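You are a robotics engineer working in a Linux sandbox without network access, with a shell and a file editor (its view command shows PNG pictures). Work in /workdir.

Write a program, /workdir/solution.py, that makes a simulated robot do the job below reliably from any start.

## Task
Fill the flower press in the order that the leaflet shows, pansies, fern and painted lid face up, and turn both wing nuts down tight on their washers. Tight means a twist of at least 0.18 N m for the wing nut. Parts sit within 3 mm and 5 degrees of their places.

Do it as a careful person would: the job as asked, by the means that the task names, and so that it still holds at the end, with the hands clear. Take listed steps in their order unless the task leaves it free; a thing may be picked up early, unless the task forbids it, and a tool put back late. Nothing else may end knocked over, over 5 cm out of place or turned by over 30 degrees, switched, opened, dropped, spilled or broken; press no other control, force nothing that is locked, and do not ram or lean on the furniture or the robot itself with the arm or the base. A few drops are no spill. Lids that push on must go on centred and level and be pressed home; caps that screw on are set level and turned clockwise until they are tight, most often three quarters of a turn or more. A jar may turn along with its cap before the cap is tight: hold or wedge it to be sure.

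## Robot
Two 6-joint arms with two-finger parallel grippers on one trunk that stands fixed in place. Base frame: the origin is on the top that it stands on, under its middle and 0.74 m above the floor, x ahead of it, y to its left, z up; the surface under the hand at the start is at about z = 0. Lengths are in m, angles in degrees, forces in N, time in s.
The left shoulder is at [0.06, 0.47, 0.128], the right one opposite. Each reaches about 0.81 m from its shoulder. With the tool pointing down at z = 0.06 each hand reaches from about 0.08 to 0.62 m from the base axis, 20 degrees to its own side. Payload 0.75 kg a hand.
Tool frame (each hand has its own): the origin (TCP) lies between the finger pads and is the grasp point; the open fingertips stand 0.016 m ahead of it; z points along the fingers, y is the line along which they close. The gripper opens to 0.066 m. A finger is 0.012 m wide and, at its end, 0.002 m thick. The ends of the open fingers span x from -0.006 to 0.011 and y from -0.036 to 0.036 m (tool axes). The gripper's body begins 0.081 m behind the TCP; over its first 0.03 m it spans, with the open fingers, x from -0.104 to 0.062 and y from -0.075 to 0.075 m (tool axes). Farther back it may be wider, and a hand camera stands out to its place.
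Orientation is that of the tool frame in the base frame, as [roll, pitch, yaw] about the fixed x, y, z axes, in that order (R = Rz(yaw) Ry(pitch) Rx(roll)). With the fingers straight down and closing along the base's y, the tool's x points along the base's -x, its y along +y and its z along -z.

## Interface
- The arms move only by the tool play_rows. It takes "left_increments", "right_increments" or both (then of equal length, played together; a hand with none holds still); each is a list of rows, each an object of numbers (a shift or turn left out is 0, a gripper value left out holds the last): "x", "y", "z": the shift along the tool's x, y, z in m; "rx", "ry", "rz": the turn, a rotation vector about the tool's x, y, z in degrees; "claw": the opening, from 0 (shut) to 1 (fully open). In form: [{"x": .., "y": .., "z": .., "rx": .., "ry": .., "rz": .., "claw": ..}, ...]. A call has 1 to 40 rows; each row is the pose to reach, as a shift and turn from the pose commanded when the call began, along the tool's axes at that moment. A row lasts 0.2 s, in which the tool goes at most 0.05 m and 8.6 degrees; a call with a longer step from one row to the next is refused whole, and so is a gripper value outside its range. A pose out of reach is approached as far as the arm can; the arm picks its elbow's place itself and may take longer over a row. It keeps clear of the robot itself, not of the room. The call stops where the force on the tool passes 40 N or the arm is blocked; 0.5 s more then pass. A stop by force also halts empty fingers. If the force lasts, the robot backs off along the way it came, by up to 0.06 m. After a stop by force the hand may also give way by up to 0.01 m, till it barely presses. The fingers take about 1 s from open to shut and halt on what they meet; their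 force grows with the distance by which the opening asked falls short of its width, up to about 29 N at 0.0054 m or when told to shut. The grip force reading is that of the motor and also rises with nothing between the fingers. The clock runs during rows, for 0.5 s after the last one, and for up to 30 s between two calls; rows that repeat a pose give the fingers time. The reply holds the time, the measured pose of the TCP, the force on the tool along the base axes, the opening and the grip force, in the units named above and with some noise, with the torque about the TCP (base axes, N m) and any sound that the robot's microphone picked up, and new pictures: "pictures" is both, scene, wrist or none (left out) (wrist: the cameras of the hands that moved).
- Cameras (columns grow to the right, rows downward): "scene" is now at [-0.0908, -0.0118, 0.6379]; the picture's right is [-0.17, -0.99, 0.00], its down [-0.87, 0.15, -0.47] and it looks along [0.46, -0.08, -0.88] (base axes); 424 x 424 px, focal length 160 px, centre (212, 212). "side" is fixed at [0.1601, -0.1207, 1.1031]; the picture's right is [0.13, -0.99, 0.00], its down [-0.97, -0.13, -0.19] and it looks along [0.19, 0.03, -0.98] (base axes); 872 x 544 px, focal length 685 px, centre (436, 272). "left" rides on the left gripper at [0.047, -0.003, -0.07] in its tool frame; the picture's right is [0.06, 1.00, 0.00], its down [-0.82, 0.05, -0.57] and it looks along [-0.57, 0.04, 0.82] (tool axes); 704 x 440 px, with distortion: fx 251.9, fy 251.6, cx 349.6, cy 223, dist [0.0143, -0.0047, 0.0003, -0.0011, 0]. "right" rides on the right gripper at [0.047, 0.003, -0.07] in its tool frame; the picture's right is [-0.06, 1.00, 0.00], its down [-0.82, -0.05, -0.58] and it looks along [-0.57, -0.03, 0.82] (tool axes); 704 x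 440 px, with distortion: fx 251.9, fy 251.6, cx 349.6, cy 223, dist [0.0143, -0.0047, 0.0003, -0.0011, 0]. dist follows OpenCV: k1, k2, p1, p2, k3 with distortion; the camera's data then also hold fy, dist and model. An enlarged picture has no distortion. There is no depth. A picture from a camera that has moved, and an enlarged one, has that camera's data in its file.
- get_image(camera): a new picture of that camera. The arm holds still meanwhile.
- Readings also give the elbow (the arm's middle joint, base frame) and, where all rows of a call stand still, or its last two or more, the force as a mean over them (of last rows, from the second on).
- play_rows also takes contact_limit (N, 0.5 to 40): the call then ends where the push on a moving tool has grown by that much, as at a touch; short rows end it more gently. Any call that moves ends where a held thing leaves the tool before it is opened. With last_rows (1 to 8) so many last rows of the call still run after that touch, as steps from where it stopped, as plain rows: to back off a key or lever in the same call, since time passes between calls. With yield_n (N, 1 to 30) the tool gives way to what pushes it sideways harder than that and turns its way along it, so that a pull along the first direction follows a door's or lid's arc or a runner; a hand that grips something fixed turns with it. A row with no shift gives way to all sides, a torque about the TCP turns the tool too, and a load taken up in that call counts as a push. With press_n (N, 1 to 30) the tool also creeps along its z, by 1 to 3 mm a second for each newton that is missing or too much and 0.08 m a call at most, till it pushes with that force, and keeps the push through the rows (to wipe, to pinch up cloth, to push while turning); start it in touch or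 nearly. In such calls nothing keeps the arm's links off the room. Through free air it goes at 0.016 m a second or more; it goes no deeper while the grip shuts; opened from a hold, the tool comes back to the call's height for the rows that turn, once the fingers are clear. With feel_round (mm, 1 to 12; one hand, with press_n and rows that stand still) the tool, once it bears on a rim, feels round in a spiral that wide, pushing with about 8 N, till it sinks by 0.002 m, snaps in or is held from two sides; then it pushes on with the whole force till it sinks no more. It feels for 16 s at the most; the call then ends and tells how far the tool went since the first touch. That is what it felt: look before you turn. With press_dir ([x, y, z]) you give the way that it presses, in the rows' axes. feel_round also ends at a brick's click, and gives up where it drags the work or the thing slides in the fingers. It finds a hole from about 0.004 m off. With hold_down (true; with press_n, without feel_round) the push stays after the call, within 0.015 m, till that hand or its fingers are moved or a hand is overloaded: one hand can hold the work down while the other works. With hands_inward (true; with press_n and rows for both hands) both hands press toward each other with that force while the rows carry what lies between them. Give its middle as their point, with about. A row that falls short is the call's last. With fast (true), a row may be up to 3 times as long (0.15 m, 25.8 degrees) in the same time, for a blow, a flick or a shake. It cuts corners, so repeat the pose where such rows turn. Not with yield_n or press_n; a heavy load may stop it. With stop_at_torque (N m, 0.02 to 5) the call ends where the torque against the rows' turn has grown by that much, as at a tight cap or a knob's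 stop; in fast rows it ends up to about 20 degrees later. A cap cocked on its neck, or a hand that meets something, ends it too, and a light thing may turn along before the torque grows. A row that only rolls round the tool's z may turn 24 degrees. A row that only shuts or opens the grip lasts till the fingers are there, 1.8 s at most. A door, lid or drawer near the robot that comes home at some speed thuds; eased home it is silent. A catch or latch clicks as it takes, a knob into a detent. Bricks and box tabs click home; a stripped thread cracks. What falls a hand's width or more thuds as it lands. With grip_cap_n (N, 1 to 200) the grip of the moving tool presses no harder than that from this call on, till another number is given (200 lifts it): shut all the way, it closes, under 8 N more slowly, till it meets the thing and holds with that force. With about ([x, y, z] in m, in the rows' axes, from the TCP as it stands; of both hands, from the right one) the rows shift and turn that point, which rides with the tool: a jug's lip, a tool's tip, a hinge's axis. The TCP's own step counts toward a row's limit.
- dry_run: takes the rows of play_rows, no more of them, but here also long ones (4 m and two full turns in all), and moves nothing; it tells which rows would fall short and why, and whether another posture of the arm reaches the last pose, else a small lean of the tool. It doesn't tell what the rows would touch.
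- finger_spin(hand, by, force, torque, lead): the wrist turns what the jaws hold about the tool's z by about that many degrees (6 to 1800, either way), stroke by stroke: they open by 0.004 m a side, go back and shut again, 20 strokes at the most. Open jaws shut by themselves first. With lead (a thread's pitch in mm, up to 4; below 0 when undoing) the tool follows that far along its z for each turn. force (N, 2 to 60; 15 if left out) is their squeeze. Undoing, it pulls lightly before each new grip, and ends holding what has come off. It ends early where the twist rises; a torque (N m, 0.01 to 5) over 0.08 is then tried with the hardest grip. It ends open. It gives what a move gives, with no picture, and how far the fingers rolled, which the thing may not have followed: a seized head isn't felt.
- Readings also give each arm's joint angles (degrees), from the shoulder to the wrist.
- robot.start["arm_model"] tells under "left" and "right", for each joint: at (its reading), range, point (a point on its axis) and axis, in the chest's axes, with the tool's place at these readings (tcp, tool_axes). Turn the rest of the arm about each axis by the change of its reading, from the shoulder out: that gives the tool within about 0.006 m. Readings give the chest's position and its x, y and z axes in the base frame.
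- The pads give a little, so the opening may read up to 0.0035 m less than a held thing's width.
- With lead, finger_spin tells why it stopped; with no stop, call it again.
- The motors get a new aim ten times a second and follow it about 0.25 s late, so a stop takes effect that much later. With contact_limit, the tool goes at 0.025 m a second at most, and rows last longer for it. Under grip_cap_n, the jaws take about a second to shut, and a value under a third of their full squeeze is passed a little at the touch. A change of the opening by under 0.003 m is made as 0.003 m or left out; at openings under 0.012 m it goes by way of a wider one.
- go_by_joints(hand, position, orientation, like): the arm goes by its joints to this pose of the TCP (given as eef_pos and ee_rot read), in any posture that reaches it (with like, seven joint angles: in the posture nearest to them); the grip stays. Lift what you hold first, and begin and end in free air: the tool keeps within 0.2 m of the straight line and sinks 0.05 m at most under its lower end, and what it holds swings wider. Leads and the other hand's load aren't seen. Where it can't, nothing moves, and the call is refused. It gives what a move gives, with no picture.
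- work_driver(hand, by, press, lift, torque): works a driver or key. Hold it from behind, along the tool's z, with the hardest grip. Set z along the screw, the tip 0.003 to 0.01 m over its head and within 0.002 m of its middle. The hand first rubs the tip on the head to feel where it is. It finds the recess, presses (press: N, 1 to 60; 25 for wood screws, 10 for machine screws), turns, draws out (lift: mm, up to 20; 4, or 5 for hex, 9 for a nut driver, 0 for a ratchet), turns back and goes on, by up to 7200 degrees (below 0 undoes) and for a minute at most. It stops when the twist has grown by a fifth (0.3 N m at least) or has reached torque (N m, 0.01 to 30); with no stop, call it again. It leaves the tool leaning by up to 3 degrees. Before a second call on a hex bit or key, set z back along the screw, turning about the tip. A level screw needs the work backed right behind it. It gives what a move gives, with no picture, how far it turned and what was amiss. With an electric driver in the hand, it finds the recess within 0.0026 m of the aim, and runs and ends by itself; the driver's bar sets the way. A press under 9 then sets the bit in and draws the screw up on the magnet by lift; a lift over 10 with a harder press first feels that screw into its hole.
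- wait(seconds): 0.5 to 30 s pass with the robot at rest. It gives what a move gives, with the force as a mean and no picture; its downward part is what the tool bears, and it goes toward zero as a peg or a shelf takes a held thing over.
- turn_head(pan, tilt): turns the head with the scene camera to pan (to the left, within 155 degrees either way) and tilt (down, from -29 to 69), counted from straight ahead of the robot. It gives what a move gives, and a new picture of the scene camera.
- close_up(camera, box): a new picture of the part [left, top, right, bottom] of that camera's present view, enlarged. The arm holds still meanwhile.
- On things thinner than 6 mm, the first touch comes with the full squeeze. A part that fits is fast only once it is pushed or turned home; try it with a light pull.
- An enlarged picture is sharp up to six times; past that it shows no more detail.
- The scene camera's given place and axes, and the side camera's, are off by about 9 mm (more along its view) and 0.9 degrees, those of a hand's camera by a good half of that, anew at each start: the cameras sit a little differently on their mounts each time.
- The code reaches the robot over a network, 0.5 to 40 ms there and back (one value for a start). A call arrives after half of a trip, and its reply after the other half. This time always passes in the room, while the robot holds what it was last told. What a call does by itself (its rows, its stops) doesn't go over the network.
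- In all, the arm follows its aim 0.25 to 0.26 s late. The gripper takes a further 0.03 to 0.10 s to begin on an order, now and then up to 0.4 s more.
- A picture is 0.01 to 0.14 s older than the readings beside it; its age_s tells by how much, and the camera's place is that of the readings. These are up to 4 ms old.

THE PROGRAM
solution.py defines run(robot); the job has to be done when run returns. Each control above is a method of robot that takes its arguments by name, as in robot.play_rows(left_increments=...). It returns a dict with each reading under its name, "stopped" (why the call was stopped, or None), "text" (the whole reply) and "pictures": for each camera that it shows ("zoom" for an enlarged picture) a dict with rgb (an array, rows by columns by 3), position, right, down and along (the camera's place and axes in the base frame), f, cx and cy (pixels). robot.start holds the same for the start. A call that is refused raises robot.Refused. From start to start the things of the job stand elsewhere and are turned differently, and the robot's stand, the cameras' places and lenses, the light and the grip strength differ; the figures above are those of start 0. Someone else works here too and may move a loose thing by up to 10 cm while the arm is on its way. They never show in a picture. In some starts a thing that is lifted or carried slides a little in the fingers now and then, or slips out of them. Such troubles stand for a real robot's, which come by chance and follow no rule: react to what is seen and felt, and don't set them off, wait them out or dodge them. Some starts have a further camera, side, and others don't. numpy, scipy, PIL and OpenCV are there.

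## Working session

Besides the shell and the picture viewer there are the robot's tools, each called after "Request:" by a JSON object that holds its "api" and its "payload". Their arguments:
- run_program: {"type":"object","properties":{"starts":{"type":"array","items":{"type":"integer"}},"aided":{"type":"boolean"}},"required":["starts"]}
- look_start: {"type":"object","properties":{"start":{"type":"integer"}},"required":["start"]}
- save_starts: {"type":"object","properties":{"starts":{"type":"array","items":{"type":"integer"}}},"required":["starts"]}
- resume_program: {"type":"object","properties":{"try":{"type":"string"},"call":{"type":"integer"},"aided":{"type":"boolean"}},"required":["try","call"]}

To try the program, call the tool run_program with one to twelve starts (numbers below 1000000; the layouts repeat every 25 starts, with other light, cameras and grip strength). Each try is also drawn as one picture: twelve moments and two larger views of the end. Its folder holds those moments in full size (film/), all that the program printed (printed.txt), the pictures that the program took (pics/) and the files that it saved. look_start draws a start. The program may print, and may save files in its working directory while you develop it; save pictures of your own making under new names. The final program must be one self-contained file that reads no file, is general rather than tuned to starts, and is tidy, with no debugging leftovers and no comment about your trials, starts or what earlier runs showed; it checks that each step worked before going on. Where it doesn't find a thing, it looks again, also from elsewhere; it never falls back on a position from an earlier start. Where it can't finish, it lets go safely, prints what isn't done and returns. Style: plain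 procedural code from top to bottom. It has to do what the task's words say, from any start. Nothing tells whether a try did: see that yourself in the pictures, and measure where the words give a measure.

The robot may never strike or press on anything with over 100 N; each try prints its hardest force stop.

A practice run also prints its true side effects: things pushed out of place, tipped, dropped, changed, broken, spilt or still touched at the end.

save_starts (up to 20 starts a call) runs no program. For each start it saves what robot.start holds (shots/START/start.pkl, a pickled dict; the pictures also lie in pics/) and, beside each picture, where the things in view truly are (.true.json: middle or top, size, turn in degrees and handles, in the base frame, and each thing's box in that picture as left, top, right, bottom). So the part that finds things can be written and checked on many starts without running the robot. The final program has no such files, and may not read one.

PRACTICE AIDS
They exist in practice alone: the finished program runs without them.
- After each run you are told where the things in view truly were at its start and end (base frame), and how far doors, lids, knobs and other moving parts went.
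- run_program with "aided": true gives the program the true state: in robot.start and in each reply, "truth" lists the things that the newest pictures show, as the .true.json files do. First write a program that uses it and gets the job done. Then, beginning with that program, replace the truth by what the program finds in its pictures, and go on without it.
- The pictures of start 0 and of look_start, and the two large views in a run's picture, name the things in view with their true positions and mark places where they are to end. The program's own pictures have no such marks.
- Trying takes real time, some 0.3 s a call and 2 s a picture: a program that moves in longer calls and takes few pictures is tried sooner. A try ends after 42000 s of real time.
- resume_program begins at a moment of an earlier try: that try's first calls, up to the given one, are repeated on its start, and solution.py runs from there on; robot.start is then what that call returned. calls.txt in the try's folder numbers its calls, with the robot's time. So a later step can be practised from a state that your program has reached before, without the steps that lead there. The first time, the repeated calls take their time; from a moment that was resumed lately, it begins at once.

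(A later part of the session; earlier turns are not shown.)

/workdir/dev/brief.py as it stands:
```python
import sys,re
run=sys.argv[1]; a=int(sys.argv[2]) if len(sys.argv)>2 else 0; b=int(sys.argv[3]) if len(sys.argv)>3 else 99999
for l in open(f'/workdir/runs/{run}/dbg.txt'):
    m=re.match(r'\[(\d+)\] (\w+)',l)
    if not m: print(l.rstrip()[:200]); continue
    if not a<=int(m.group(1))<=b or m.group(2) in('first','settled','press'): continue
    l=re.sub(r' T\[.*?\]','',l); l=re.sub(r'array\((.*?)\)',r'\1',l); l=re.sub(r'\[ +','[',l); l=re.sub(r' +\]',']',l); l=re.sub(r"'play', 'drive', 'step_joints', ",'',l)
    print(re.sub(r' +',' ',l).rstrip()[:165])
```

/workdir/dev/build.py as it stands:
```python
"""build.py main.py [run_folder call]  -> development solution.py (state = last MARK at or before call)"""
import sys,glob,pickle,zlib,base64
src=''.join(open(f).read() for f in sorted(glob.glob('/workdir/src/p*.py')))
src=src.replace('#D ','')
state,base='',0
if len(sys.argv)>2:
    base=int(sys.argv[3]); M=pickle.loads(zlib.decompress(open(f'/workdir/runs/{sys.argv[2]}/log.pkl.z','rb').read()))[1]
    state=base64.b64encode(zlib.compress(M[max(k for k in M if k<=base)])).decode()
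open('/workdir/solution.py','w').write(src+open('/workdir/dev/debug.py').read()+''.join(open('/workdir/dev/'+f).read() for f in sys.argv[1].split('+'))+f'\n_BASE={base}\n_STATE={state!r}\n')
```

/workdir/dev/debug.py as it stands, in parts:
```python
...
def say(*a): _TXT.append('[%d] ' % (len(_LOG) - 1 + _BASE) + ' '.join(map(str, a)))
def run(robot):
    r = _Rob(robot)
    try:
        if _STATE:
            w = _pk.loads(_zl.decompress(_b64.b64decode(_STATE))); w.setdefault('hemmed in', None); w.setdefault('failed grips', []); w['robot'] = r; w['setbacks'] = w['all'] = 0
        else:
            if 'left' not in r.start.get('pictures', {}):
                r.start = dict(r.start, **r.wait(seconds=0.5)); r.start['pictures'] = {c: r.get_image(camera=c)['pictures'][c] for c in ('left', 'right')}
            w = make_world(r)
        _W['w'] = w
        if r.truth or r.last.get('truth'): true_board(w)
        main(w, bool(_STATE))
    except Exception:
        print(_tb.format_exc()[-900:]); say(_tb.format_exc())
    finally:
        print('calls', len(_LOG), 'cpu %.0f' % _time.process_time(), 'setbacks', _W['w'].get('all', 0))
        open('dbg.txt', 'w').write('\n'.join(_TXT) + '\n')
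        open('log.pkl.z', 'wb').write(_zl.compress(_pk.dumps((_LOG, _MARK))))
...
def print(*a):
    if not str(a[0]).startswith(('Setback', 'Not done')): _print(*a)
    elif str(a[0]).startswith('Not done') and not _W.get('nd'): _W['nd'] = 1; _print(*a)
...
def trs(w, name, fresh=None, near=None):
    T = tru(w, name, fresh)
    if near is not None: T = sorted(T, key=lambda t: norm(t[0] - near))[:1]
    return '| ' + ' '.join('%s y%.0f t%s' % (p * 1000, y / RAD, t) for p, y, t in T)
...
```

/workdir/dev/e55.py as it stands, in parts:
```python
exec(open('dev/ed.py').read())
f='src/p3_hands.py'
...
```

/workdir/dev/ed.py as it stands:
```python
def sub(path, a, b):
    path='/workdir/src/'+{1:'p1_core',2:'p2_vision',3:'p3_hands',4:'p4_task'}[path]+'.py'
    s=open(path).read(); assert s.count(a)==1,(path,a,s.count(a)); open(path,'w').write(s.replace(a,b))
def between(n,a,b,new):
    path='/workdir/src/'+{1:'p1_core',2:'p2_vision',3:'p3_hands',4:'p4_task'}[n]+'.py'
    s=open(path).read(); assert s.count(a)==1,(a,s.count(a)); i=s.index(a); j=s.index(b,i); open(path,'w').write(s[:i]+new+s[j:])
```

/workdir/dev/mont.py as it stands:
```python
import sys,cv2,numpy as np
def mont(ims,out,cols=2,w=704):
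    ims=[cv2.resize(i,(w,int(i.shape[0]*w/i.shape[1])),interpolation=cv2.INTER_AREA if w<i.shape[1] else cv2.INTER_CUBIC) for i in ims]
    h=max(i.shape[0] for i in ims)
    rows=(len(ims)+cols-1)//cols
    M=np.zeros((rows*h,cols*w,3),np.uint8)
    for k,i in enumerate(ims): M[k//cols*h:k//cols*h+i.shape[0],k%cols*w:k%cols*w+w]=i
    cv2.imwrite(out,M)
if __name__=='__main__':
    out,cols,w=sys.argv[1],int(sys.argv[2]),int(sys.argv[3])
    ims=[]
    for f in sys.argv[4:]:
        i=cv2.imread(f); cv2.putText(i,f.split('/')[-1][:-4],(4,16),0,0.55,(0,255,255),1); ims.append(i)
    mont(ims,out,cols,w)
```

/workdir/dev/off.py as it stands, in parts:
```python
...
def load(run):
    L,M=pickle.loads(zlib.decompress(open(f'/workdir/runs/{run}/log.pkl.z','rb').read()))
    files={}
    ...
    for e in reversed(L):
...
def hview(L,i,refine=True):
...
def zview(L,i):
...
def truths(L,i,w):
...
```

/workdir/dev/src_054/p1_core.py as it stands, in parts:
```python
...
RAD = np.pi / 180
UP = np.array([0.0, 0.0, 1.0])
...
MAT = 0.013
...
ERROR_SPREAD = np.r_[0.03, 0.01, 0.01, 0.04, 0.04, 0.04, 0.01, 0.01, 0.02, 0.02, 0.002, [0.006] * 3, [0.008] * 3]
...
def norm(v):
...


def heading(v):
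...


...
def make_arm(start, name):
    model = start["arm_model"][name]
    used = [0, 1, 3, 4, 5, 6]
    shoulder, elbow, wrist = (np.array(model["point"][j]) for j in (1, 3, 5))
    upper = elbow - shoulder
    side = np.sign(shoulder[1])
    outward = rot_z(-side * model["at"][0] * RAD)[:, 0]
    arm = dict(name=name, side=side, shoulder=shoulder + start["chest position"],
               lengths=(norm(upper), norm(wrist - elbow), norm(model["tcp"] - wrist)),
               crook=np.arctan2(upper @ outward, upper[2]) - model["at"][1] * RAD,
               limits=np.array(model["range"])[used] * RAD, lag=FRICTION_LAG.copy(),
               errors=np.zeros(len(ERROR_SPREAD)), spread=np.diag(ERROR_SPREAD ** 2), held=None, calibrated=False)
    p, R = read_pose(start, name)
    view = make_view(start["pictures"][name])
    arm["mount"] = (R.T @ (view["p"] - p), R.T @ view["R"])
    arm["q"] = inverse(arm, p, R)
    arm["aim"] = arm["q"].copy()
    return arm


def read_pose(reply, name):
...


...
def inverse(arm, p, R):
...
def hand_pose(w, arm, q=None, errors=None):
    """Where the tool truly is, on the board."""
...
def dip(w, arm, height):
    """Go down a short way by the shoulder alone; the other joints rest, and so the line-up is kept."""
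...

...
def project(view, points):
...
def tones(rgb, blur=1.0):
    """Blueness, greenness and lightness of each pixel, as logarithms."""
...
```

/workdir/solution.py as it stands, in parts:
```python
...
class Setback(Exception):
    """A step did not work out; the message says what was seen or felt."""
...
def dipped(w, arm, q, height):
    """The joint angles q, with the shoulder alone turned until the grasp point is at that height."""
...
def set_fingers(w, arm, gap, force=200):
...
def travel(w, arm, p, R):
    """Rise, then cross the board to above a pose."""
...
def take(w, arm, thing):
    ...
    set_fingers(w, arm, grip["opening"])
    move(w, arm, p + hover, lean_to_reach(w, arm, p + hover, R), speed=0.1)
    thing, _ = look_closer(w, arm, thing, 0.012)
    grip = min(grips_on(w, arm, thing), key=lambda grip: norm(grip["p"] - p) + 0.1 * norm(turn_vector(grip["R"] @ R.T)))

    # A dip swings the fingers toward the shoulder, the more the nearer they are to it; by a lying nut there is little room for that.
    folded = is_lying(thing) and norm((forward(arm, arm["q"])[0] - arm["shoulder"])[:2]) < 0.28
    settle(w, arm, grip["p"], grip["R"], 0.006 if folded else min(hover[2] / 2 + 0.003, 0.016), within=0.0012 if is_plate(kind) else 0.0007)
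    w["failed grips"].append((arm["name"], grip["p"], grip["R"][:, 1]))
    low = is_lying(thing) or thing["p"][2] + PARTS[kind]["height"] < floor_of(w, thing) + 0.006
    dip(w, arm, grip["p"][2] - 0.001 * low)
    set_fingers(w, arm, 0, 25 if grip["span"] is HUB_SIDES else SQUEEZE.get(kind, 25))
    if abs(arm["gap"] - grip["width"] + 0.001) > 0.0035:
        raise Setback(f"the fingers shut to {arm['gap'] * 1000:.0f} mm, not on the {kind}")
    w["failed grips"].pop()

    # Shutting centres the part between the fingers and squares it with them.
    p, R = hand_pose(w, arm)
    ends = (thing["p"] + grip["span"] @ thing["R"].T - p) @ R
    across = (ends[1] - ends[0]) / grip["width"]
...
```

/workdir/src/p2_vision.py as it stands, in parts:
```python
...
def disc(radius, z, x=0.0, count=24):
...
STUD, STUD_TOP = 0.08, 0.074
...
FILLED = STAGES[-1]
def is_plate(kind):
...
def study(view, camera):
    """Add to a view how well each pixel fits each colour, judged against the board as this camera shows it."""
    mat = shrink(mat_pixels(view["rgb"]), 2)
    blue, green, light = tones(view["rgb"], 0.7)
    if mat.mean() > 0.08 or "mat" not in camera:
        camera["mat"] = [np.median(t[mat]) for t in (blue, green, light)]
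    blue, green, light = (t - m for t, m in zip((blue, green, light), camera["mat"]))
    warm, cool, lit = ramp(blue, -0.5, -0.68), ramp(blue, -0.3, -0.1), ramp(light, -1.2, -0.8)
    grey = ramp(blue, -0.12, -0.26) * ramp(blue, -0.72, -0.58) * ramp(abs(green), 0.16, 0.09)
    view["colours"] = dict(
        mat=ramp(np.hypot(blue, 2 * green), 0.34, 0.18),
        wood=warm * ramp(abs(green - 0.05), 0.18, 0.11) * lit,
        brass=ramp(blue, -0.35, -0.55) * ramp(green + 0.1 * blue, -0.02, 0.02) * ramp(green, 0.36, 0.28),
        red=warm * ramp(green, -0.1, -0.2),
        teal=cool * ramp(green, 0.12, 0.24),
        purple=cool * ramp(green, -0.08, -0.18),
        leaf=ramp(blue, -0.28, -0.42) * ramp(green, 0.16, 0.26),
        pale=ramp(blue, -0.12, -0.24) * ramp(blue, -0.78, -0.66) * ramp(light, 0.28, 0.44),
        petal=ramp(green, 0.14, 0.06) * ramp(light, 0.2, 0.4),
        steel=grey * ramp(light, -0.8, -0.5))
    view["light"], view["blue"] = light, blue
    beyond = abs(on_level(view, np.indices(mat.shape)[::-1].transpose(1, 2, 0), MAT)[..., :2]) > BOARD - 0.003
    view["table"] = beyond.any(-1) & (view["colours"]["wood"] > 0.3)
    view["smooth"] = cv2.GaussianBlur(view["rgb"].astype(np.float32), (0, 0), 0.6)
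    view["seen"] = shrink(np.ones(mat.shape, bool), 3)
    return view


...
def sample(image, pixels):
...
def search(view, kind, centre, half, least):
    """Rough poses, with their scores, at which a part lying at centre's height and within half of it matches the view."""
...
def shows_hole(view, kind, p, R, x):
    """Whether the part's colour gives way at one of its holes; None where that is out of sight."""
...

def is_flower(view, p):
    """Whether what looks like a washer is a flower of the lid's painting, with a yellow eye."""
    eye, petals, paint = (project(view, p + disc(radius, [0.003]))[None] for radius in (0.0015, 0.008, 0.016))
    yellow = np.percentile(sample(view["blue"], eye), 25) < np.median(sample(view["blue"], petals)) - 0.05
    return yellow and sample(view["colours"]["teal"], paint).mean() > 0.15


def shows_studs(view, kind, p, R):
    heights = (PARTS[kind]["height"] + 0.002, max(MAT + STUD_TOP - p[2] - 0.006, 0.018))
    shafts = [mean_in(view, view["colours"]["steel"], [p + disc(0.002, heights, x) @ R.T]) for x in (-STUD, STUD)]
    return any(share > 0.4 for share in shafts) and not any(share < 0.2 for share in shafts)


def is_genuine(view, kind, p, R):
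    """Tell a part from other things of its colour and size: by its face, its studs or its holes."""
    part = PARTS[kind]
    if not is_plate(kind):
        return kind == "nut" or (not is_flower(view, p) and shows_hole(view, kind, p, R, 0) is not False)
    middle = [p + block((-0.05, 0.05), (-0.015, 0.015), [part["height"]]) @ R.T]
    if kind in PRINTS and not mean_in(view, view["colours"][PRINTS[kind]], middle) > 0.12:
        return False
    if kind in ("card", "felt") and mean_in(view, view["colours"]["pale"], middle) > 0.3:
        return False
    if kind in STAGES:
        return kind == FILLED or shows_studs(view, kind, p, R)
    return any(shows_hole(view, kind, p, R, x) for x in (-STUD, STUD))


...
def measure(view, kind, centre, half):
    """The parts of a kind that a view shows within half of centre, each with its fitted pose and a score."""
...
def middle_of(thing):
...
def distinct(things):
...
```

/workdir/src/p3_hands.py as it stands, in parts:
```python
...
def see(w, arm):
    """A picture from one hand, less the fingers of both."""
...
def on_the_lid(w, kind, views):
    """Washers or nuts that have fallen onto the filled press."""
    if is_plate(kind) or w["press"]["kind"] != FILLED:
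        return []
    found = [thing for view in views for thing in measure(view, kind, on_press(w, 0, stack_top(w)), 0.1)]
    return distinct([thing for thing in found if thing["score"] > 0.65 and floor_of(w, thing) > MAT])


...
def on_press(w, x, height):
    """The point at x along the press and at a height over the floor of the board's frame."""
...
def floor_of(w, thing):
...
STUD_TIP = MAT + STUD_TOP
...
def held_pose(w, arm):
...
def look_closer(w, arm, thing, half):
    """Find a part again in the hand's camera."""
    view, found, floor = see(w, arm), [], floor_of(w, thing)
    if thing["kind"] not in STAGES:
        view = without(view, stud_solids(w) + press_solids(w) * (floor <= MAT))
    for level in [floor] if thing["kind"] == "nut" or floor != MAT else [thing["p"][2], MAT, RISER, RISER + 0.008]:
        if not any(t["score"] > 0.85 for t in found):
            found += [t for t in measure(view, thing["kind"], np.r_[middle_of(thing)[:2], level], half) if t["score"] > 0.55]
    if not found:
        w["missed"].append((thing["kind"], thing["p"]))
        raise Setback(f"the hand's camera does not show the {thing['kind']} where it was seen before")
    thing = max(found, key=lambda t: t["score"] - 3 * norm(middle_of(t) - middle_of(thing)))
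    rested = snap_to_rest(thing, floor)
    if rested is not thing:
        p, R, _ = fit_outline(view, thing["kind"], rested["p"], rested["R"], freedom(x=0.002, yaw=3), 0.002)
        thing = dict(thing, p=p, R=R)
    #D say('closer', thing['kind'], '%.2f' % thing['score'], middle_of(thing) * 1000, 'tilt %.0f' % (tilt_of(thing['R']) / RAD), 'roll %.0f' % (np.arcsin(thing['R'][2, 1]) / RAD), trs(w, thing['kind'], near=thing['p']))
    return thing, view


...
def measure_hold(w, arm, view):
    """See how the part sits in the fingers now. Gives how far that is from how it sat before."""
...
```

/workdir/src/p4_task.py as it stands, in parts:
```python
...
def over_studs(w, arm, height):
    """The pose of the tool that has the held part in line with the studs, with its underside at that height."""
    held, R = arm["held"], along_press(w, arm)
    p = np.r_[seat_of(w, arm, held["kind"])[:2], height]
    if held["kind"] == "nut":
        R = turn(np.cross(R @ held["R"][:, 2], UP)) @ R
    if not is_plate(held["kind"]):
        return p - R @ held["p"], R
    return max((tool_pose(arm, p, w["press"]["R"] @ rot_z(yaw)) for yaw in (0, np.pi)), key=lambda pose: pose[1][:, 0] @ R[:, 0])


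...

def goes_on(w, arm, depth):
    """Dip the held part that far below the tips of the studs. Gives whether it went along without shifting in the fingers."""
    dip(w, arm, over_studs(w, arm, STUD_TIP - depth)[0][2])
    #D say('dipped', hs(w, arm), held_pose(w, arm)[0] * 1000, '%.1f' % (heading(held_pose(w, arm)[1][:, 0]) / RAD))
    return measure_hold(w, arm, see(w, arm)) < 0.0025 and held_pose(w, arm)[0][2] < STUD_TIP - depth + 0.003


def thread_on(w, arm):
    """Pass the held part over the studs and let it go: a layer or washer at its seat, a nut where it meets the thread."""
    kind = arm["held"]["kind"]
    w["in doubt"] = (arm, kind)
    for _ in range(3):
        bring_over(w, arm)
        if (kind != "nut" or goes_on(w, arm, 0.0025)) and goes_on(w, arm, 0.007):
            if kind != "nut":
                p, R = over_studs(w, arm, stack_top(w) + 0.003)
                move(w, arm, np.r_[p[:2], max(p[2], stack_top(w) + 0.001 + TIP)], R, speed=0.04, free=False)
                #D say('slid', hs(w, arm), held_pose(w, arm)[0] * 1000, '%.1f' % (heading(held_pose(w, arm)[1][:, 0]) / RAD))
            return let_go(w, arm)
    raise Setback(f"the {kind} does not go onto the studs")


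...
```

```bash
cd /workdir; cat >> dev/t106.py <<'E'
print('----')
for o in O:
    if o.get('missed'): continue
    s=np.hypot(o['sb'],o['sg'])
    if (s<0.2)!=o['true'] or 0.13<s<0.22: print(o['tag'],o['true'],o['x'],'score %.2f spread %.2f seen %.2f'%(o['score'],s,o['seen']))
E
python3 dev/t106.py | sed -n '/----/,$p'; cat > dev/t107.py <<'E'
exec(open('dev/off.py').read())
import random; random.seed(2)
def spread(v,p,R):
    face=project(v,p+np.concatenate([disc(r,[0.003]) for r in(0.0065,0.008,0.0095)])@R.T)[None]
    seen=sample(v['seen'],face)[0]>0.9
    if seen.sum()<10: return np.nan
    return np.hypot(*[np.ptp(np.percentile(sample(x,face)[0][seen],[5,95])) for x in tones(v['rgb'],0.7)[:2]])
S={'head':[],'hand':[]}
for f in sorted(glob.glob('runs/*/log.pkl.z')):
    run=f.split('/')[1]
    if int(run[:3])<35: continue
    LL=load(run); idx=[i for i,e in enumerate(LL) if e[4] and e[2]['pictures'] and 'tb' in e[4] and 'head' in e[4] and not any(a['held'] for a in e[4]['arms']) and list(e[2]['pictures'].values())[0]['file'] and e[2].get('truth') and e[4]['press']['kind']==FILLED and not e[4]['fitted'][-1] and ('survey' in e[3] or 'look_closer' in e[3])]
    for i in random.sample(idx,min(7,len(idx))):
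        try:
            if 'zoom' in LL[i][2]['pictures']: ww,v,c=LL[i][4],zview(LL,i),'head'
            else: (ww,_,v),c=hview(LL,i),'hand'
        except Exception as e: continue
        for t in truths(LL,i,ww):
            if 'washer' in t[0] and t[1][2]<0.04:
                for m in measure(v,'washer',t[1]-0.0015*UP,0.015)[:1]:
                    if m['score']>0.58: S[c].append((spread(v,m['p'],m['R']),m['score'],run,i))
for c in S:
    print(c,len(S[c]),np.round(np.nanpercentile([s[0] for s in S[c]],[0,50,90,98,100]),2).tolist(),[(round(s[0],2),round(s[1],2),*s[2:]) for s in S[c] if s[0]>0.13])
E
time python3 dev/t107.py
```

```text
----
5013/1000_right False [-14.   4.] score 0.77 spread 0.14 seen 0.18
5013/1096_right False [74.  6.] score 0.89 spread 0.07 seen 0.18
5013/1239_right True [47.  1.] score 0.62 spread 0.22 seen 0.72
5013/1489_right False [-15.  16.] score 0.50 spread 0.09 seen 0.68
5013/1542_right True [47.  1.] score 0.51 spread 0.19 seen 0.68
5013/1607_right True [45. -0.] score 0.78 spread 0.14 seen 1.00
5013/1607_right False [-5.  5.] score 0.71 spread 0.08 seen 1.00
5013/1668_right True [44. -0.] score 0.52 spread 0.41 seen 0.90
5013/1683_zoom False [-6.  5.] score 0.79 spread 0.06 seen 1.00
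5013/1692_right False [-16.   7.] score 0.74 spread 0.17 seen 0.18
040_start20/579 False [-81.  -0.] score 0.97 spread 0.02 seen 0.56
040_start20/537 False [80.  1.] score 0.97 spread 0.02 seen 0.54
040_start24/495 False [-45.  -2.] score 0.89 spread 0.18 seen 0.57
040_start24/535 False [-81.   1.] score 0.96 spread 0.02 seen 0.58
040_start28/499 False [81.  0.] score 0.97 spread 0.03 seen 0.51
040_start28/543 False [-80.   0.] score 0.96 spread 0.02 seen 0.56
045_start107/549 False [-81.  -0.] score 0.96 spread 0.02 seen 0.54
045_start110/516 False [-79.   0.] score 0.96 spread 0.04 seen 0.47
045_start129/608 False [-41.  -4.] score 0.82 spread 0.19 seen 1.00
045_start160/557 False [-80.  -0.] score 0.96 spread 0.02 seen 0.54
045_start160/511 False [80. -1.] score 0.97 spread 0.02 seen 0.54
045_start174/543 False [-81.  -0.] score 0.96 spread 0.03 seen 0.56
045_start177/574 False [-81.   0.] score 0.97 spread 0.03 seen 0.56
048_start5000/117 False [-80.   1.] score 0.96 spread 0.03 seen 0.53
049_start212/668 False [55.  3.] score 0.73 spread 0.19 seen 0.18
049_start217/771 False [-79.   0.] score 0.95 spread 0.02 seen 0.50
head 107 [0.01, 0.04, 0.06, 0.42, 0.56] [(np.float64(0.15), np.float32(0.77), '038_start15', 657), (np.float64(0.16), np.float32(0.76), '038_start15', 209), (np.float64(0.17), np.float32(0.79), '038_start15', 544), (np.float64(0.16), np.float32(0.77), '038_start15', 248), (np.float64(0.16), np.float32(0.76), '038_start15', 581), (np.float64(0.18), np.float32(0.78), '038_start15', 582), (np.float64(0.15), np.float32(0.76), '038_start15', 619), (np.float64(0.56), np.float32(0.73), '039_start15', 298), (np.float64(0.56), np.float32(0.73), '039_start15', 287), (np.float64(0.45), np.float32(0.73), '048_start5000', 68)]
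hand 172 [0.01, 0.01, 0.03, 0.05, 0.21] [(np.float64(0.21), np.float32(0.91), '050_start215', 35)]
real	0m37.368s
user	0m36.804s
sys	0m0.741s
```

```bash
cd /workdir; cat > dev/e56.py <<'E'
exec(open('dev/ed.py').read())
sub(2,'''    view["light"], view["blue"] = light, blue
''','''    view["light"], view["hue"] = light, np.dstack([blue, green])
''')
between(2,'def is_flower(view, p):','def shows_studs(','''def is_washer(view, p, R):
    """On the painted lid a washer is told from a flower by its even hue; elsewhere it shows its hole."""
    paint = sample(view["colours"]["teal"], project(view, p + disc(0.016, [0.003]))[None]).mean()
    if paint < 0.15 and p[2] < 0.045:
        return shows_hole(view, "washer", p, R, 0) is not False
    face = project(view, p + np.concatenate([disc(radius, [0.003]) for radius in (0.0065, 0.008, 0.0095)]) @ R.T)[None]
    shown = sample(view["seen"], face) > 0.9
    return shown.mean() > 0.5 and norm(np.ptp(np.percentile(sample(view["hue"], face)[shown], (5, 95), axis=0), axis=0)) < 0.15


''')
sub(2,'''kind == "nut" or (not is_flower(view, p) and shows_hole(view, kind, p, R, 0) is not False)''','''kind == "nut" or is_washer(view, p, R)''')
sub(3,'''    return distinct([thing for thing in found if thing["score"] > 0.65 and floor_of(w, thing) > MAT])
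''','''    return distinct([thing for thing in found if thing["score"] > 0.65 and floor_of(w, thing) > MAT and not is_fitted(w, thing)])


def is_fitted(w, thing):
    studs = [on_press(w, STUD * side, 0) for side, fitted in w["fitted"].items() if thing["kind"] in fitted]
    return any(norm((middle_of(thing) - stud)[:2]) < 0.012 for stud in studs)
''')
sub(3,'''            found += [t for t in measure(view, thing["kind"], np.r_[middle_of(thing)[:2], level], half) if t["score"] > 0.55]
''','''            found += [t for t in measure(view, thing["kind"], np.r_[middle_of(thing)[:2], level], half)
                      if t["score"] > 0.55 and not is_fitted(w, t)]
''')
sub(1,'''spread=np.diag(ERROR_SPREAD ** 2), held=None, calibrated=False)''','''spread=np.diag(ERROR_SPREAD ** 2), held=None, calibrated=False, allowance=0.0)''')
sub(4,'''    if not is_plate(held["kind"]):
        return p - R @ held["p"], R
''','''    if not is_plate(held["kind"]):
        return p - R @ held["p"] + R[:, 0] * arm["allowance"] * (held["kind"] == "washer"), R
''')
between(4,'def goes_on(w, arm, depth):','def thread_on(','''def goes_on(w, arm, depth):
    """Dip the held part that far below the tips of the studs. Gives whether it went along without shifting much in the fingers."""
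    held = arm["held"]
    washer, slant = held["kind"] == "washer", held["R"][0, 2]
    dip(w, arm, over_studs(w, arm, STUD_TIP - depth)[0][2])
    #D say('dipped', hs(w, arm), held_pose(w, arm)[0] * 1000, '%.1f' % (heading(held_pose(w, arm)[1][:, 0]) / RAD))
    moved = measure_hold(w, arm, see(w, arm))
    if washer and abs(held["R"][0, 2] - slant) > 8 * RAD:
        # A washer tips up on the side that brushes the stud: should it take another go, it is aimed further that way.
        arm["allowance"] += 0.001 * np.sign(slant - held["R"][0, 2])
    return moved < (0.0042 if washer else 0.0025) and held_pose(w, arm)[0][2] < STUD_TIP - depth + 0.003


''')
E
python3 dev/e56.py; grep -n '"blue"' src/*.py; python3 dev/brief.py 055_start5013 40 150
```

```text
[44] nuts [('0.87', [-128.3, -67.8], 90), ('0.83', [-148.8, -128.2], 90)]
[48] closer nut 0.89 [-149.1 -124.5 19.8] tilt 90 roll -2 | [-149.3 -124.1 20.] y-42 t90
[48] merits right ['1.23/-159/18', '1.20/21/24', '0.90/-107/18', '0.81/73/24', '0.21/21/2', '0.21/-159/2']
[54] SETBACK the hand's camera does not show the nut where it was seen before
[65] nuts [('0.84', [-126.1, -66.9], 90), ('0.89', [-143.6, -188.3], 90)]
[70] closer nut 0.87 [-144.7 -184.8 19.8] tilt 91 roll 21 | [-144.6 -185.4 20.] y-68 t90
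[70] merits right ['0.85/-130/18', '0.75/50/24', '0.55/175/18', '0.43/-5/24', '0.20/50/2', '0.11/-5/2']
[77] closer nut 0.91 [-144.4 -185.2 19.7] tilt 91 roll 17 | [-144.6 -185.4 20.] y-68 t90
[91] unsettled [-8.8 -7.1] [-2.1 3. 1.3]
[92] STOPPED ['dip', 'take'] stopped in row 4 (right hand): the force on the tool passed its limit at 40 N (the reading
[92] SETBACK the right arm was stopped: stopped in row 4 (right hand): the force on the tool passed its limit at 40 N (the readings are from after the stop); the com
[102] nuts [('0.86', [-126.2, -66.9], 90), ('0.89', [-143.8, -188.3], 90)]
[107] closer nut 0.88 [-144.7 -184.8 19.8] tilt 91 roll 20 | [-144.6 -185.4 20.] y-68 t90
[107] merits right ['0.55/175/18', '0.43/-5/24', '0.34/-130/18', '0.30/50/24', '0.11/175/2', '0.11/-5/2']
[112] closer nut 0.94 [-144.6 -185.1 19.8] tilt 90 roll 15 | [-144.6 -185.4 20.] y-68 t90
[116] gripped r p[-160.5 -173.7 30.3] yaw175.0 z[17.9 -1.1] gap8.9 gf17.7 F[2.9 5.9 0.7] miss [0.9 1. 1.5] merit 0.6
[119] hold 0.86 moved 3.1 [21.5 5.2 17.6] z [-50.6 23.9] at [-133.6 -178.6 54.9] tilt [-53.7 -19.3] | [-143.4 -181.5 54.] y-70 t95
[124] down r p[-128.7 -137.6 42.3] yaw-16.4 z[43.9 8.9] gap8.5 gf17.2 F[-1.8 -6.1 3.4]
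[127] MARK next: put on layer 1 (card) t=240 cpu=17
[132] nuts [('0.86', [-126.3, -67.], 90)]
[136] closer nut 0.86 [-126.5 -63.9 19.8] tilt 91 roll -21 | [-127.1 -64.2 20.] y21 t90
[136] merits right ['0.98/-97/18', '0.89/83/24', '0.21/-41/18', '0.20/-97/2', '0.20/83/2', '0.13/139/24']
[141] closer nut 0.82 [-126.7 -64.2 19.9] tilt 90 roll -18 | [-127.1 -64.2 20.] y21 t90
[145] gripped r p[-134.9 -80.6 29.7] yaw-94.1 z[1.4 17.9] gap8.5 gf21.5 F[1.6 2.8 -0.1] miss [1.9 0.6 0.9] merit 0.0
[148] hold 0.79 moved 8.6 [20.4 4.4 20.1] z [-47.4 27.7] at [-128.8 -53.4 50.] tilt [24.6 -51.8] | [-125. -62.3 53.] y23 t90
```

```bash
cd /workdir; cat > dev/t108.py <<'E'
exec(open('dev/off.py').read())
L=load('055_start5013'); w=copy.deepcopy(L[77][4]); arm=w['arms'][1]
print(arm['limits'].T/RAD, arm['crook']/RAD)
for i in range(76,94):
    r=L[i][2]
    if 'right_eef_pos' not in r: continue
    q=inverse(arm,*read_pose(r,'right')); p,R=hand_pose(w,arm,q)
    rows=L[i][1].get('right_increments',[])
    print(i,len(rows),q/RAD,p*1000,'F',r['right_wrist_force'],r['text'][:0], [l for l in r['text'].split('\n') if 'short' in l or 'reach' in l or 'clear' in l][:1])
import subprocess
print(subprocess.run("grep -c unsettled runs/04[059]*/dbg.txt runs/051*/dbg.txt | grep -v ':0'; grep -h unsettled runs/04[059]*/dbg.txt runs/051*/dbg.txt",shell=True,capture_output=True,text=True).stdout[:3000])
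E
python3 dev/t108.py
```

```text
[[-175. -104.    2. -175. -105. -175.]
 [ 175.   70.  178.  175.  126.  175.]] 11.218129581230109
76 0 [ 40.2 -29.9 154.7   7.6  41.  162.5] [-148.8 -204.1   56.9] F [-1.1, 1.8, -1.5]  []
78 8 [ 40.8 -26.1 157.2   7.6  33.5 163.5] [-146.3 -202.3   38. ] F [0.3, -1.8, 7.0]  ["right hand out of reach, approached as far as the arm can: row 3 (row 3: the arm would meet the robot's body; short by 0.003 m and 0.0 degrees)"]
79 7 [ 40.8 -25.8 157.5   7.7  34.1 162.9] [-149.8 -204.7   35. ] F [-0.1, 1.9, 2.3]  ["right hand out of reach, approached as far as the arm can: row 2 (row 2: the arm would meet the robot's body; short by 0.004 m and 1.0 degrees)"]
80 7 [ 40.8 -25.5 157.4   7.7  35.3 162.9] [-153.3 -206.9   32.7] F [-2.7, -1.2, 0.1]  []
81 7 [ 40.5 -25.1 157.3   8.1  35.2 162.8] [-152.7 -207.2   32. ] F [-3.9, -5.2, 3.3]  []
82 7 [ 40.3 -25.1 157.4   8.   36.2 162.3] [-155.1 -209.4   31. ] F [3.1, 6.0, -0.5]  ["right hand out of reach, approached as far as the arm can: row 2 (row 2: the arm would meet the robot's body; short by 0.005 m and 3.0 degrees)"]
83 7 [ 40.2 -25.1 157.4   8.1  36.8 162.1] [-156.8 -210.9   30.4] F [1.6, 0.9, -0.3]  ["right hand out of reach, approached as far as the arm can: row 1 (row 1: the arm would meet the robot's body; short by 0.012 m and 4.0 degrees)"]
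84 7 [ 40.2 -25.1 157.4   8.1  36.8 162.1] [-156.8 -210.9   30.5] F [2.7, 1.4, 0.8]  ["right hand out of reach, approached as far as the arm can: row 1 (row 1: the arm would meet the robot's body; short by 0.016 m and 4.0 degrees)"]
85 7 [ 40.2 -25.1 157.4   8.1  36.8 162.1] [-156.8 -210.9   30.5] F [2.8, 2.1, 1.5]  ["right hand out of reach, approached as far as the arm can: row 1 (row 1: the arm would meet the robot's body; short by 0.015 m and 4.0 degrees)"]
86 7 [ 40.2 -25.1 157.4   8.1  36.8 162.2] [-156.8 -210.8   30.5] F [3.1, 1.6, -0.2]  ["right hand out of reach, approached as far as the arm can: row 1 (row 1: the arm would meet the robot's body; short by 0.014 m and 4.0 degrees)"]
87 7 [ 40.2 -25.1 157.4   8.1  36.8 162.2] [-156.8 -210.8   30.5] F [3.1, 1.7, 0.4]  ["right hand out of reach, approached as far as the arm can: row 1 (row 1: the arm would meet the robot's body; short by 0.014 m and 4.0 degrees)"]
88 7 [ 40.2 -25.1 157.4   8.1  36.8 162.2] [-156.8 -210.8   30.5] F [2.6, 2.3, 1.1]  ["right hand out of reach, approached as far as the arm can: row 1 (row 1: the arm would meet the robot's body; short by 0.014 m and 4.0 degrees)"]
89 7 [ 40.2 -25.1 157.4   8.1  36.8 162.2] [-156.8 -210.8   30.5] F [2.5, 2.4, 0.4]  ["right hand out of reach, approached as far as the arm can: row 1 (row 1: the arm would meet the robot's body; short by 0.015 m and 4.0 degrees)"]
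90 7 [ 40.2 -25.1 157.4   8.1  36.8 162.2] [-156.8 -210.8   30.5] F [2.4, 2.3, 1.2]  ["right hand out of reach, approached as far as the arm can: row 1 (row 1: the arm would meet the robot's body; short by 0.015 m and 4.0 degrees)"]
91 7 [ 40.2 -25.1 157.4   8.1  36.8 162.2] [-156.8 -210.8   30.6] F [2.5, 1.8, 0.5]  ["right hand out of reach, approached as far as the arm can: row 1 (row 1: the arm would meet the robot's body; short by 0.015 m and 4.0 degrees)"]
92 6 [ 40.3 -24.4 156.9   7.9  37.1 162.7] [-155.9 -209.9   30.1] F [1.5, 0.3, 2.1]  []
93 0 [ 40.3 -24.4 156.9   7.9  37.1 162.5] [-155.7 -209.9   30.2] F [1.5, 1.3, 1.4]  []
runs/040_start20/dbg.txt:1
runs/040_start21/dbg.txt:1
runs/040_start25/dbg.txt:1
runs/040_start34/dbg.txt:1
runs/045_start101/dbg.txt:1
runs/045_start174/dbg.txt:1
runs/049_start213/dbg.txt:1
runs/049_start217/dbg.txt:1
runs/049_start218/dbg.txt:1
runs/051_start221/dbg.txt:1
runs/051_start222/dbg.txt:1
runs/051_start225/dbg.txt:3
runs/051_start227/dbg.txt:1
runs/051_start229/dbg.txt:6
[125] unsettled [-0.9 -0.9] [-0.1  0.3  0. ]
[123] unsettled [-0.9 -0.4] [ 0.8 -0.2 -0.1]
[67] unsettled [-0.6 -0.8] [-0.4  0.2 -0. ]
[146] unsettled [-0.3  1.7] [0.2 0.2 0. ]
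[150] unsettled [ 0.4 -0.4] [ 0.2  0.1 -0.2]
[117] unsettled [-1.1  0.3] [-0.1 -0.1  0.3]
[160] unsettled [-0.2 -1.2] [ 0.  -0.1  0. ]
[1011] unsettled [-0.8 -2. ] [ 0.6  0.3 -0.1]
[133] unsettled [-0.1  0.8] [ 0.1 -0.1 -0.1]
[131] unsettled [ 0.5 -0.2] [ 0.6  0.  -0.1]
[446] unsettled [0.3 2.4] [-0.6  0.2 -0. ]
[68] unsettled [-0.1 -0.4] [ 0.1 -0.4 -0. ]
[356] unsettled [2.1 0.2] [ 0.  -0.   0.1]
[390] unsettled [0.3 1.2] [-0.4  0.1 -0. ]
[636] unsettled [0.6 1.4] [ 0.1 -0.8 -0. ]
[548] unsettled [ 1.5 -1. ] [0.9 0.3 0.1]
[585] unsettled [ 2.5 -1.2] [0.1 0.2 0. ]
[622] unsettled [ 1.7 -1.7] [-0.4 -0.3  0.1]
[658] unsettled [ 3.6 -0.4] [ 0.  -0.5  0.4]
[743] unsettled [ 2.8 -0.3] [ 0.5 -0.1 -0.1]
[780] unsettled [-0.6 -2.2] [ 0.7  0.3 -0.2]
```

```bash
cd /workdir; cat > dev/t109.py <<'E'
exec(open('dev/off.py').read())
import re,collections
Q=[]
for f in sorted(glob.glob('runs/*/log.pkl.z')):
    run=f.split('/')[1]
    if int(run[:3])<28: continue
    L,_=pickle.loads(zlib.decompress(open(f,'rb').read())); seen=set()
    w=next((e[4] for e in L if e[4]),None)
    if not w: continue
    for i,e in enumerate(L):
        if e[0]!='play_rows': continue
        side='left' if 'left_increments' in e[1] else 'right'; arm=w['arms'][side=='right']
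        q=inverse(arm,*read_pose(e[2],side))
        m=re.search(r'row \d+: (.*?); short by ([\d.]+) m and ([\d.]+)',e[2]['text'])
        if q[2]>148*RAD: Q.append(np.r_[q/RAD,bool(m)])
        if m and (m.group(1),i//30) not in seen:
            seen.add((m.group(1),i//30)); print(run,i,side,m.groups(),q/RAD,e[3][2:6])
Q=np.array(Q); print(np.histogram(Q[:,2],np.arange(148,170,2)))
E
python3 dev/t109.py | cut -c1-230 | tail -40
```

```text
055_start5013 78 right ("the arm would meet the robot's body", '0.003', '0.0') [ 40.8 -26.1 157.2   7.6  33.5 163.5] ['step_joints', 'settle', 'take', 'shift_part']
055_start5013 90 right ("the arm would meet the robot's body", '0.015', '4.0') [ 40.2 -25.1 157.4   8.1  36.8 162.2] ['step_joints', 'settle', 'take', 'shift_part']
(array([83, 72, 55, 32, 40, 23, 23,  3,  0,  0]), array([148, 150, 152, 154, 156, 158, 160, 162, 164, 166, 168]))
```

```bash
cd /workdir; cat > dev/e57.py <<'E'
exec(open('dev/ed.py').read())
sub(3,'''    w["failed grips"].append((arm["name"], grip["p"], grip["R"][:, 1]))
''','''    w["failed grips"].append((arm["name"], grip["p"], grip["R"][:, 1]))
    if norm(hand_pose(w, arm, dipped(w, arm, arm["q"], grip["p"][2]))[0] - grip["p"]) > 0.005:
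        raise Setback(f"the {arm['name']} hand does not get in line with the {kind}")
''')
E
python3 dev/e57.py; sed -i "s/w.setdefault('hemmed in', None);/[a.setdefault('allowance', 0.0) for a in w['arms']]; w.setdefault('hemmed in', None);/" dev/debug.py
cat > dev/m_lid.py <<'E'

_rng = None; _MAXSET = 20; _drops = []
_bring = bring_over
def bring_over(w, arm):
    global _rng
    if _rng is None: _rng = np.random.default_rng(int(abs(w["board"][0][0]) * 1e7))
    kind = arm["held"]["kind"]; key = (arm["name"], kind)
    if not is_plate(kind) and key not in _drops:
        _drops.append(key)
        if _rng.random() < (0.7 if kind == "washer" else 0.4):
            p, R = over_studs(w, arm, STUD_TIP + 0.012)
            travel(w, arm, p + R @ [_rng.uniform(-0.09, 0.0), _rng.uniform(-0.015, 0.015), 0], R)
            at = held_pose(w, arm)[0]
            set_fingers(w, arm, arm["gap"] + 0.012); set_fingers(w, arm, 0)
            say('DROPPED', kind, at * 1000, trs(w, kind, fresh=arm["name"], near=at * [1, 1, 0.5]))
            raise Setback("injected slip")
    return _bring(w, arm)
E
python3 dev/build.py m0.py+m_lid.py; python3 -c "import ast;ast.parse(open('solution.py').read())"
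```

```text
(no output)
```

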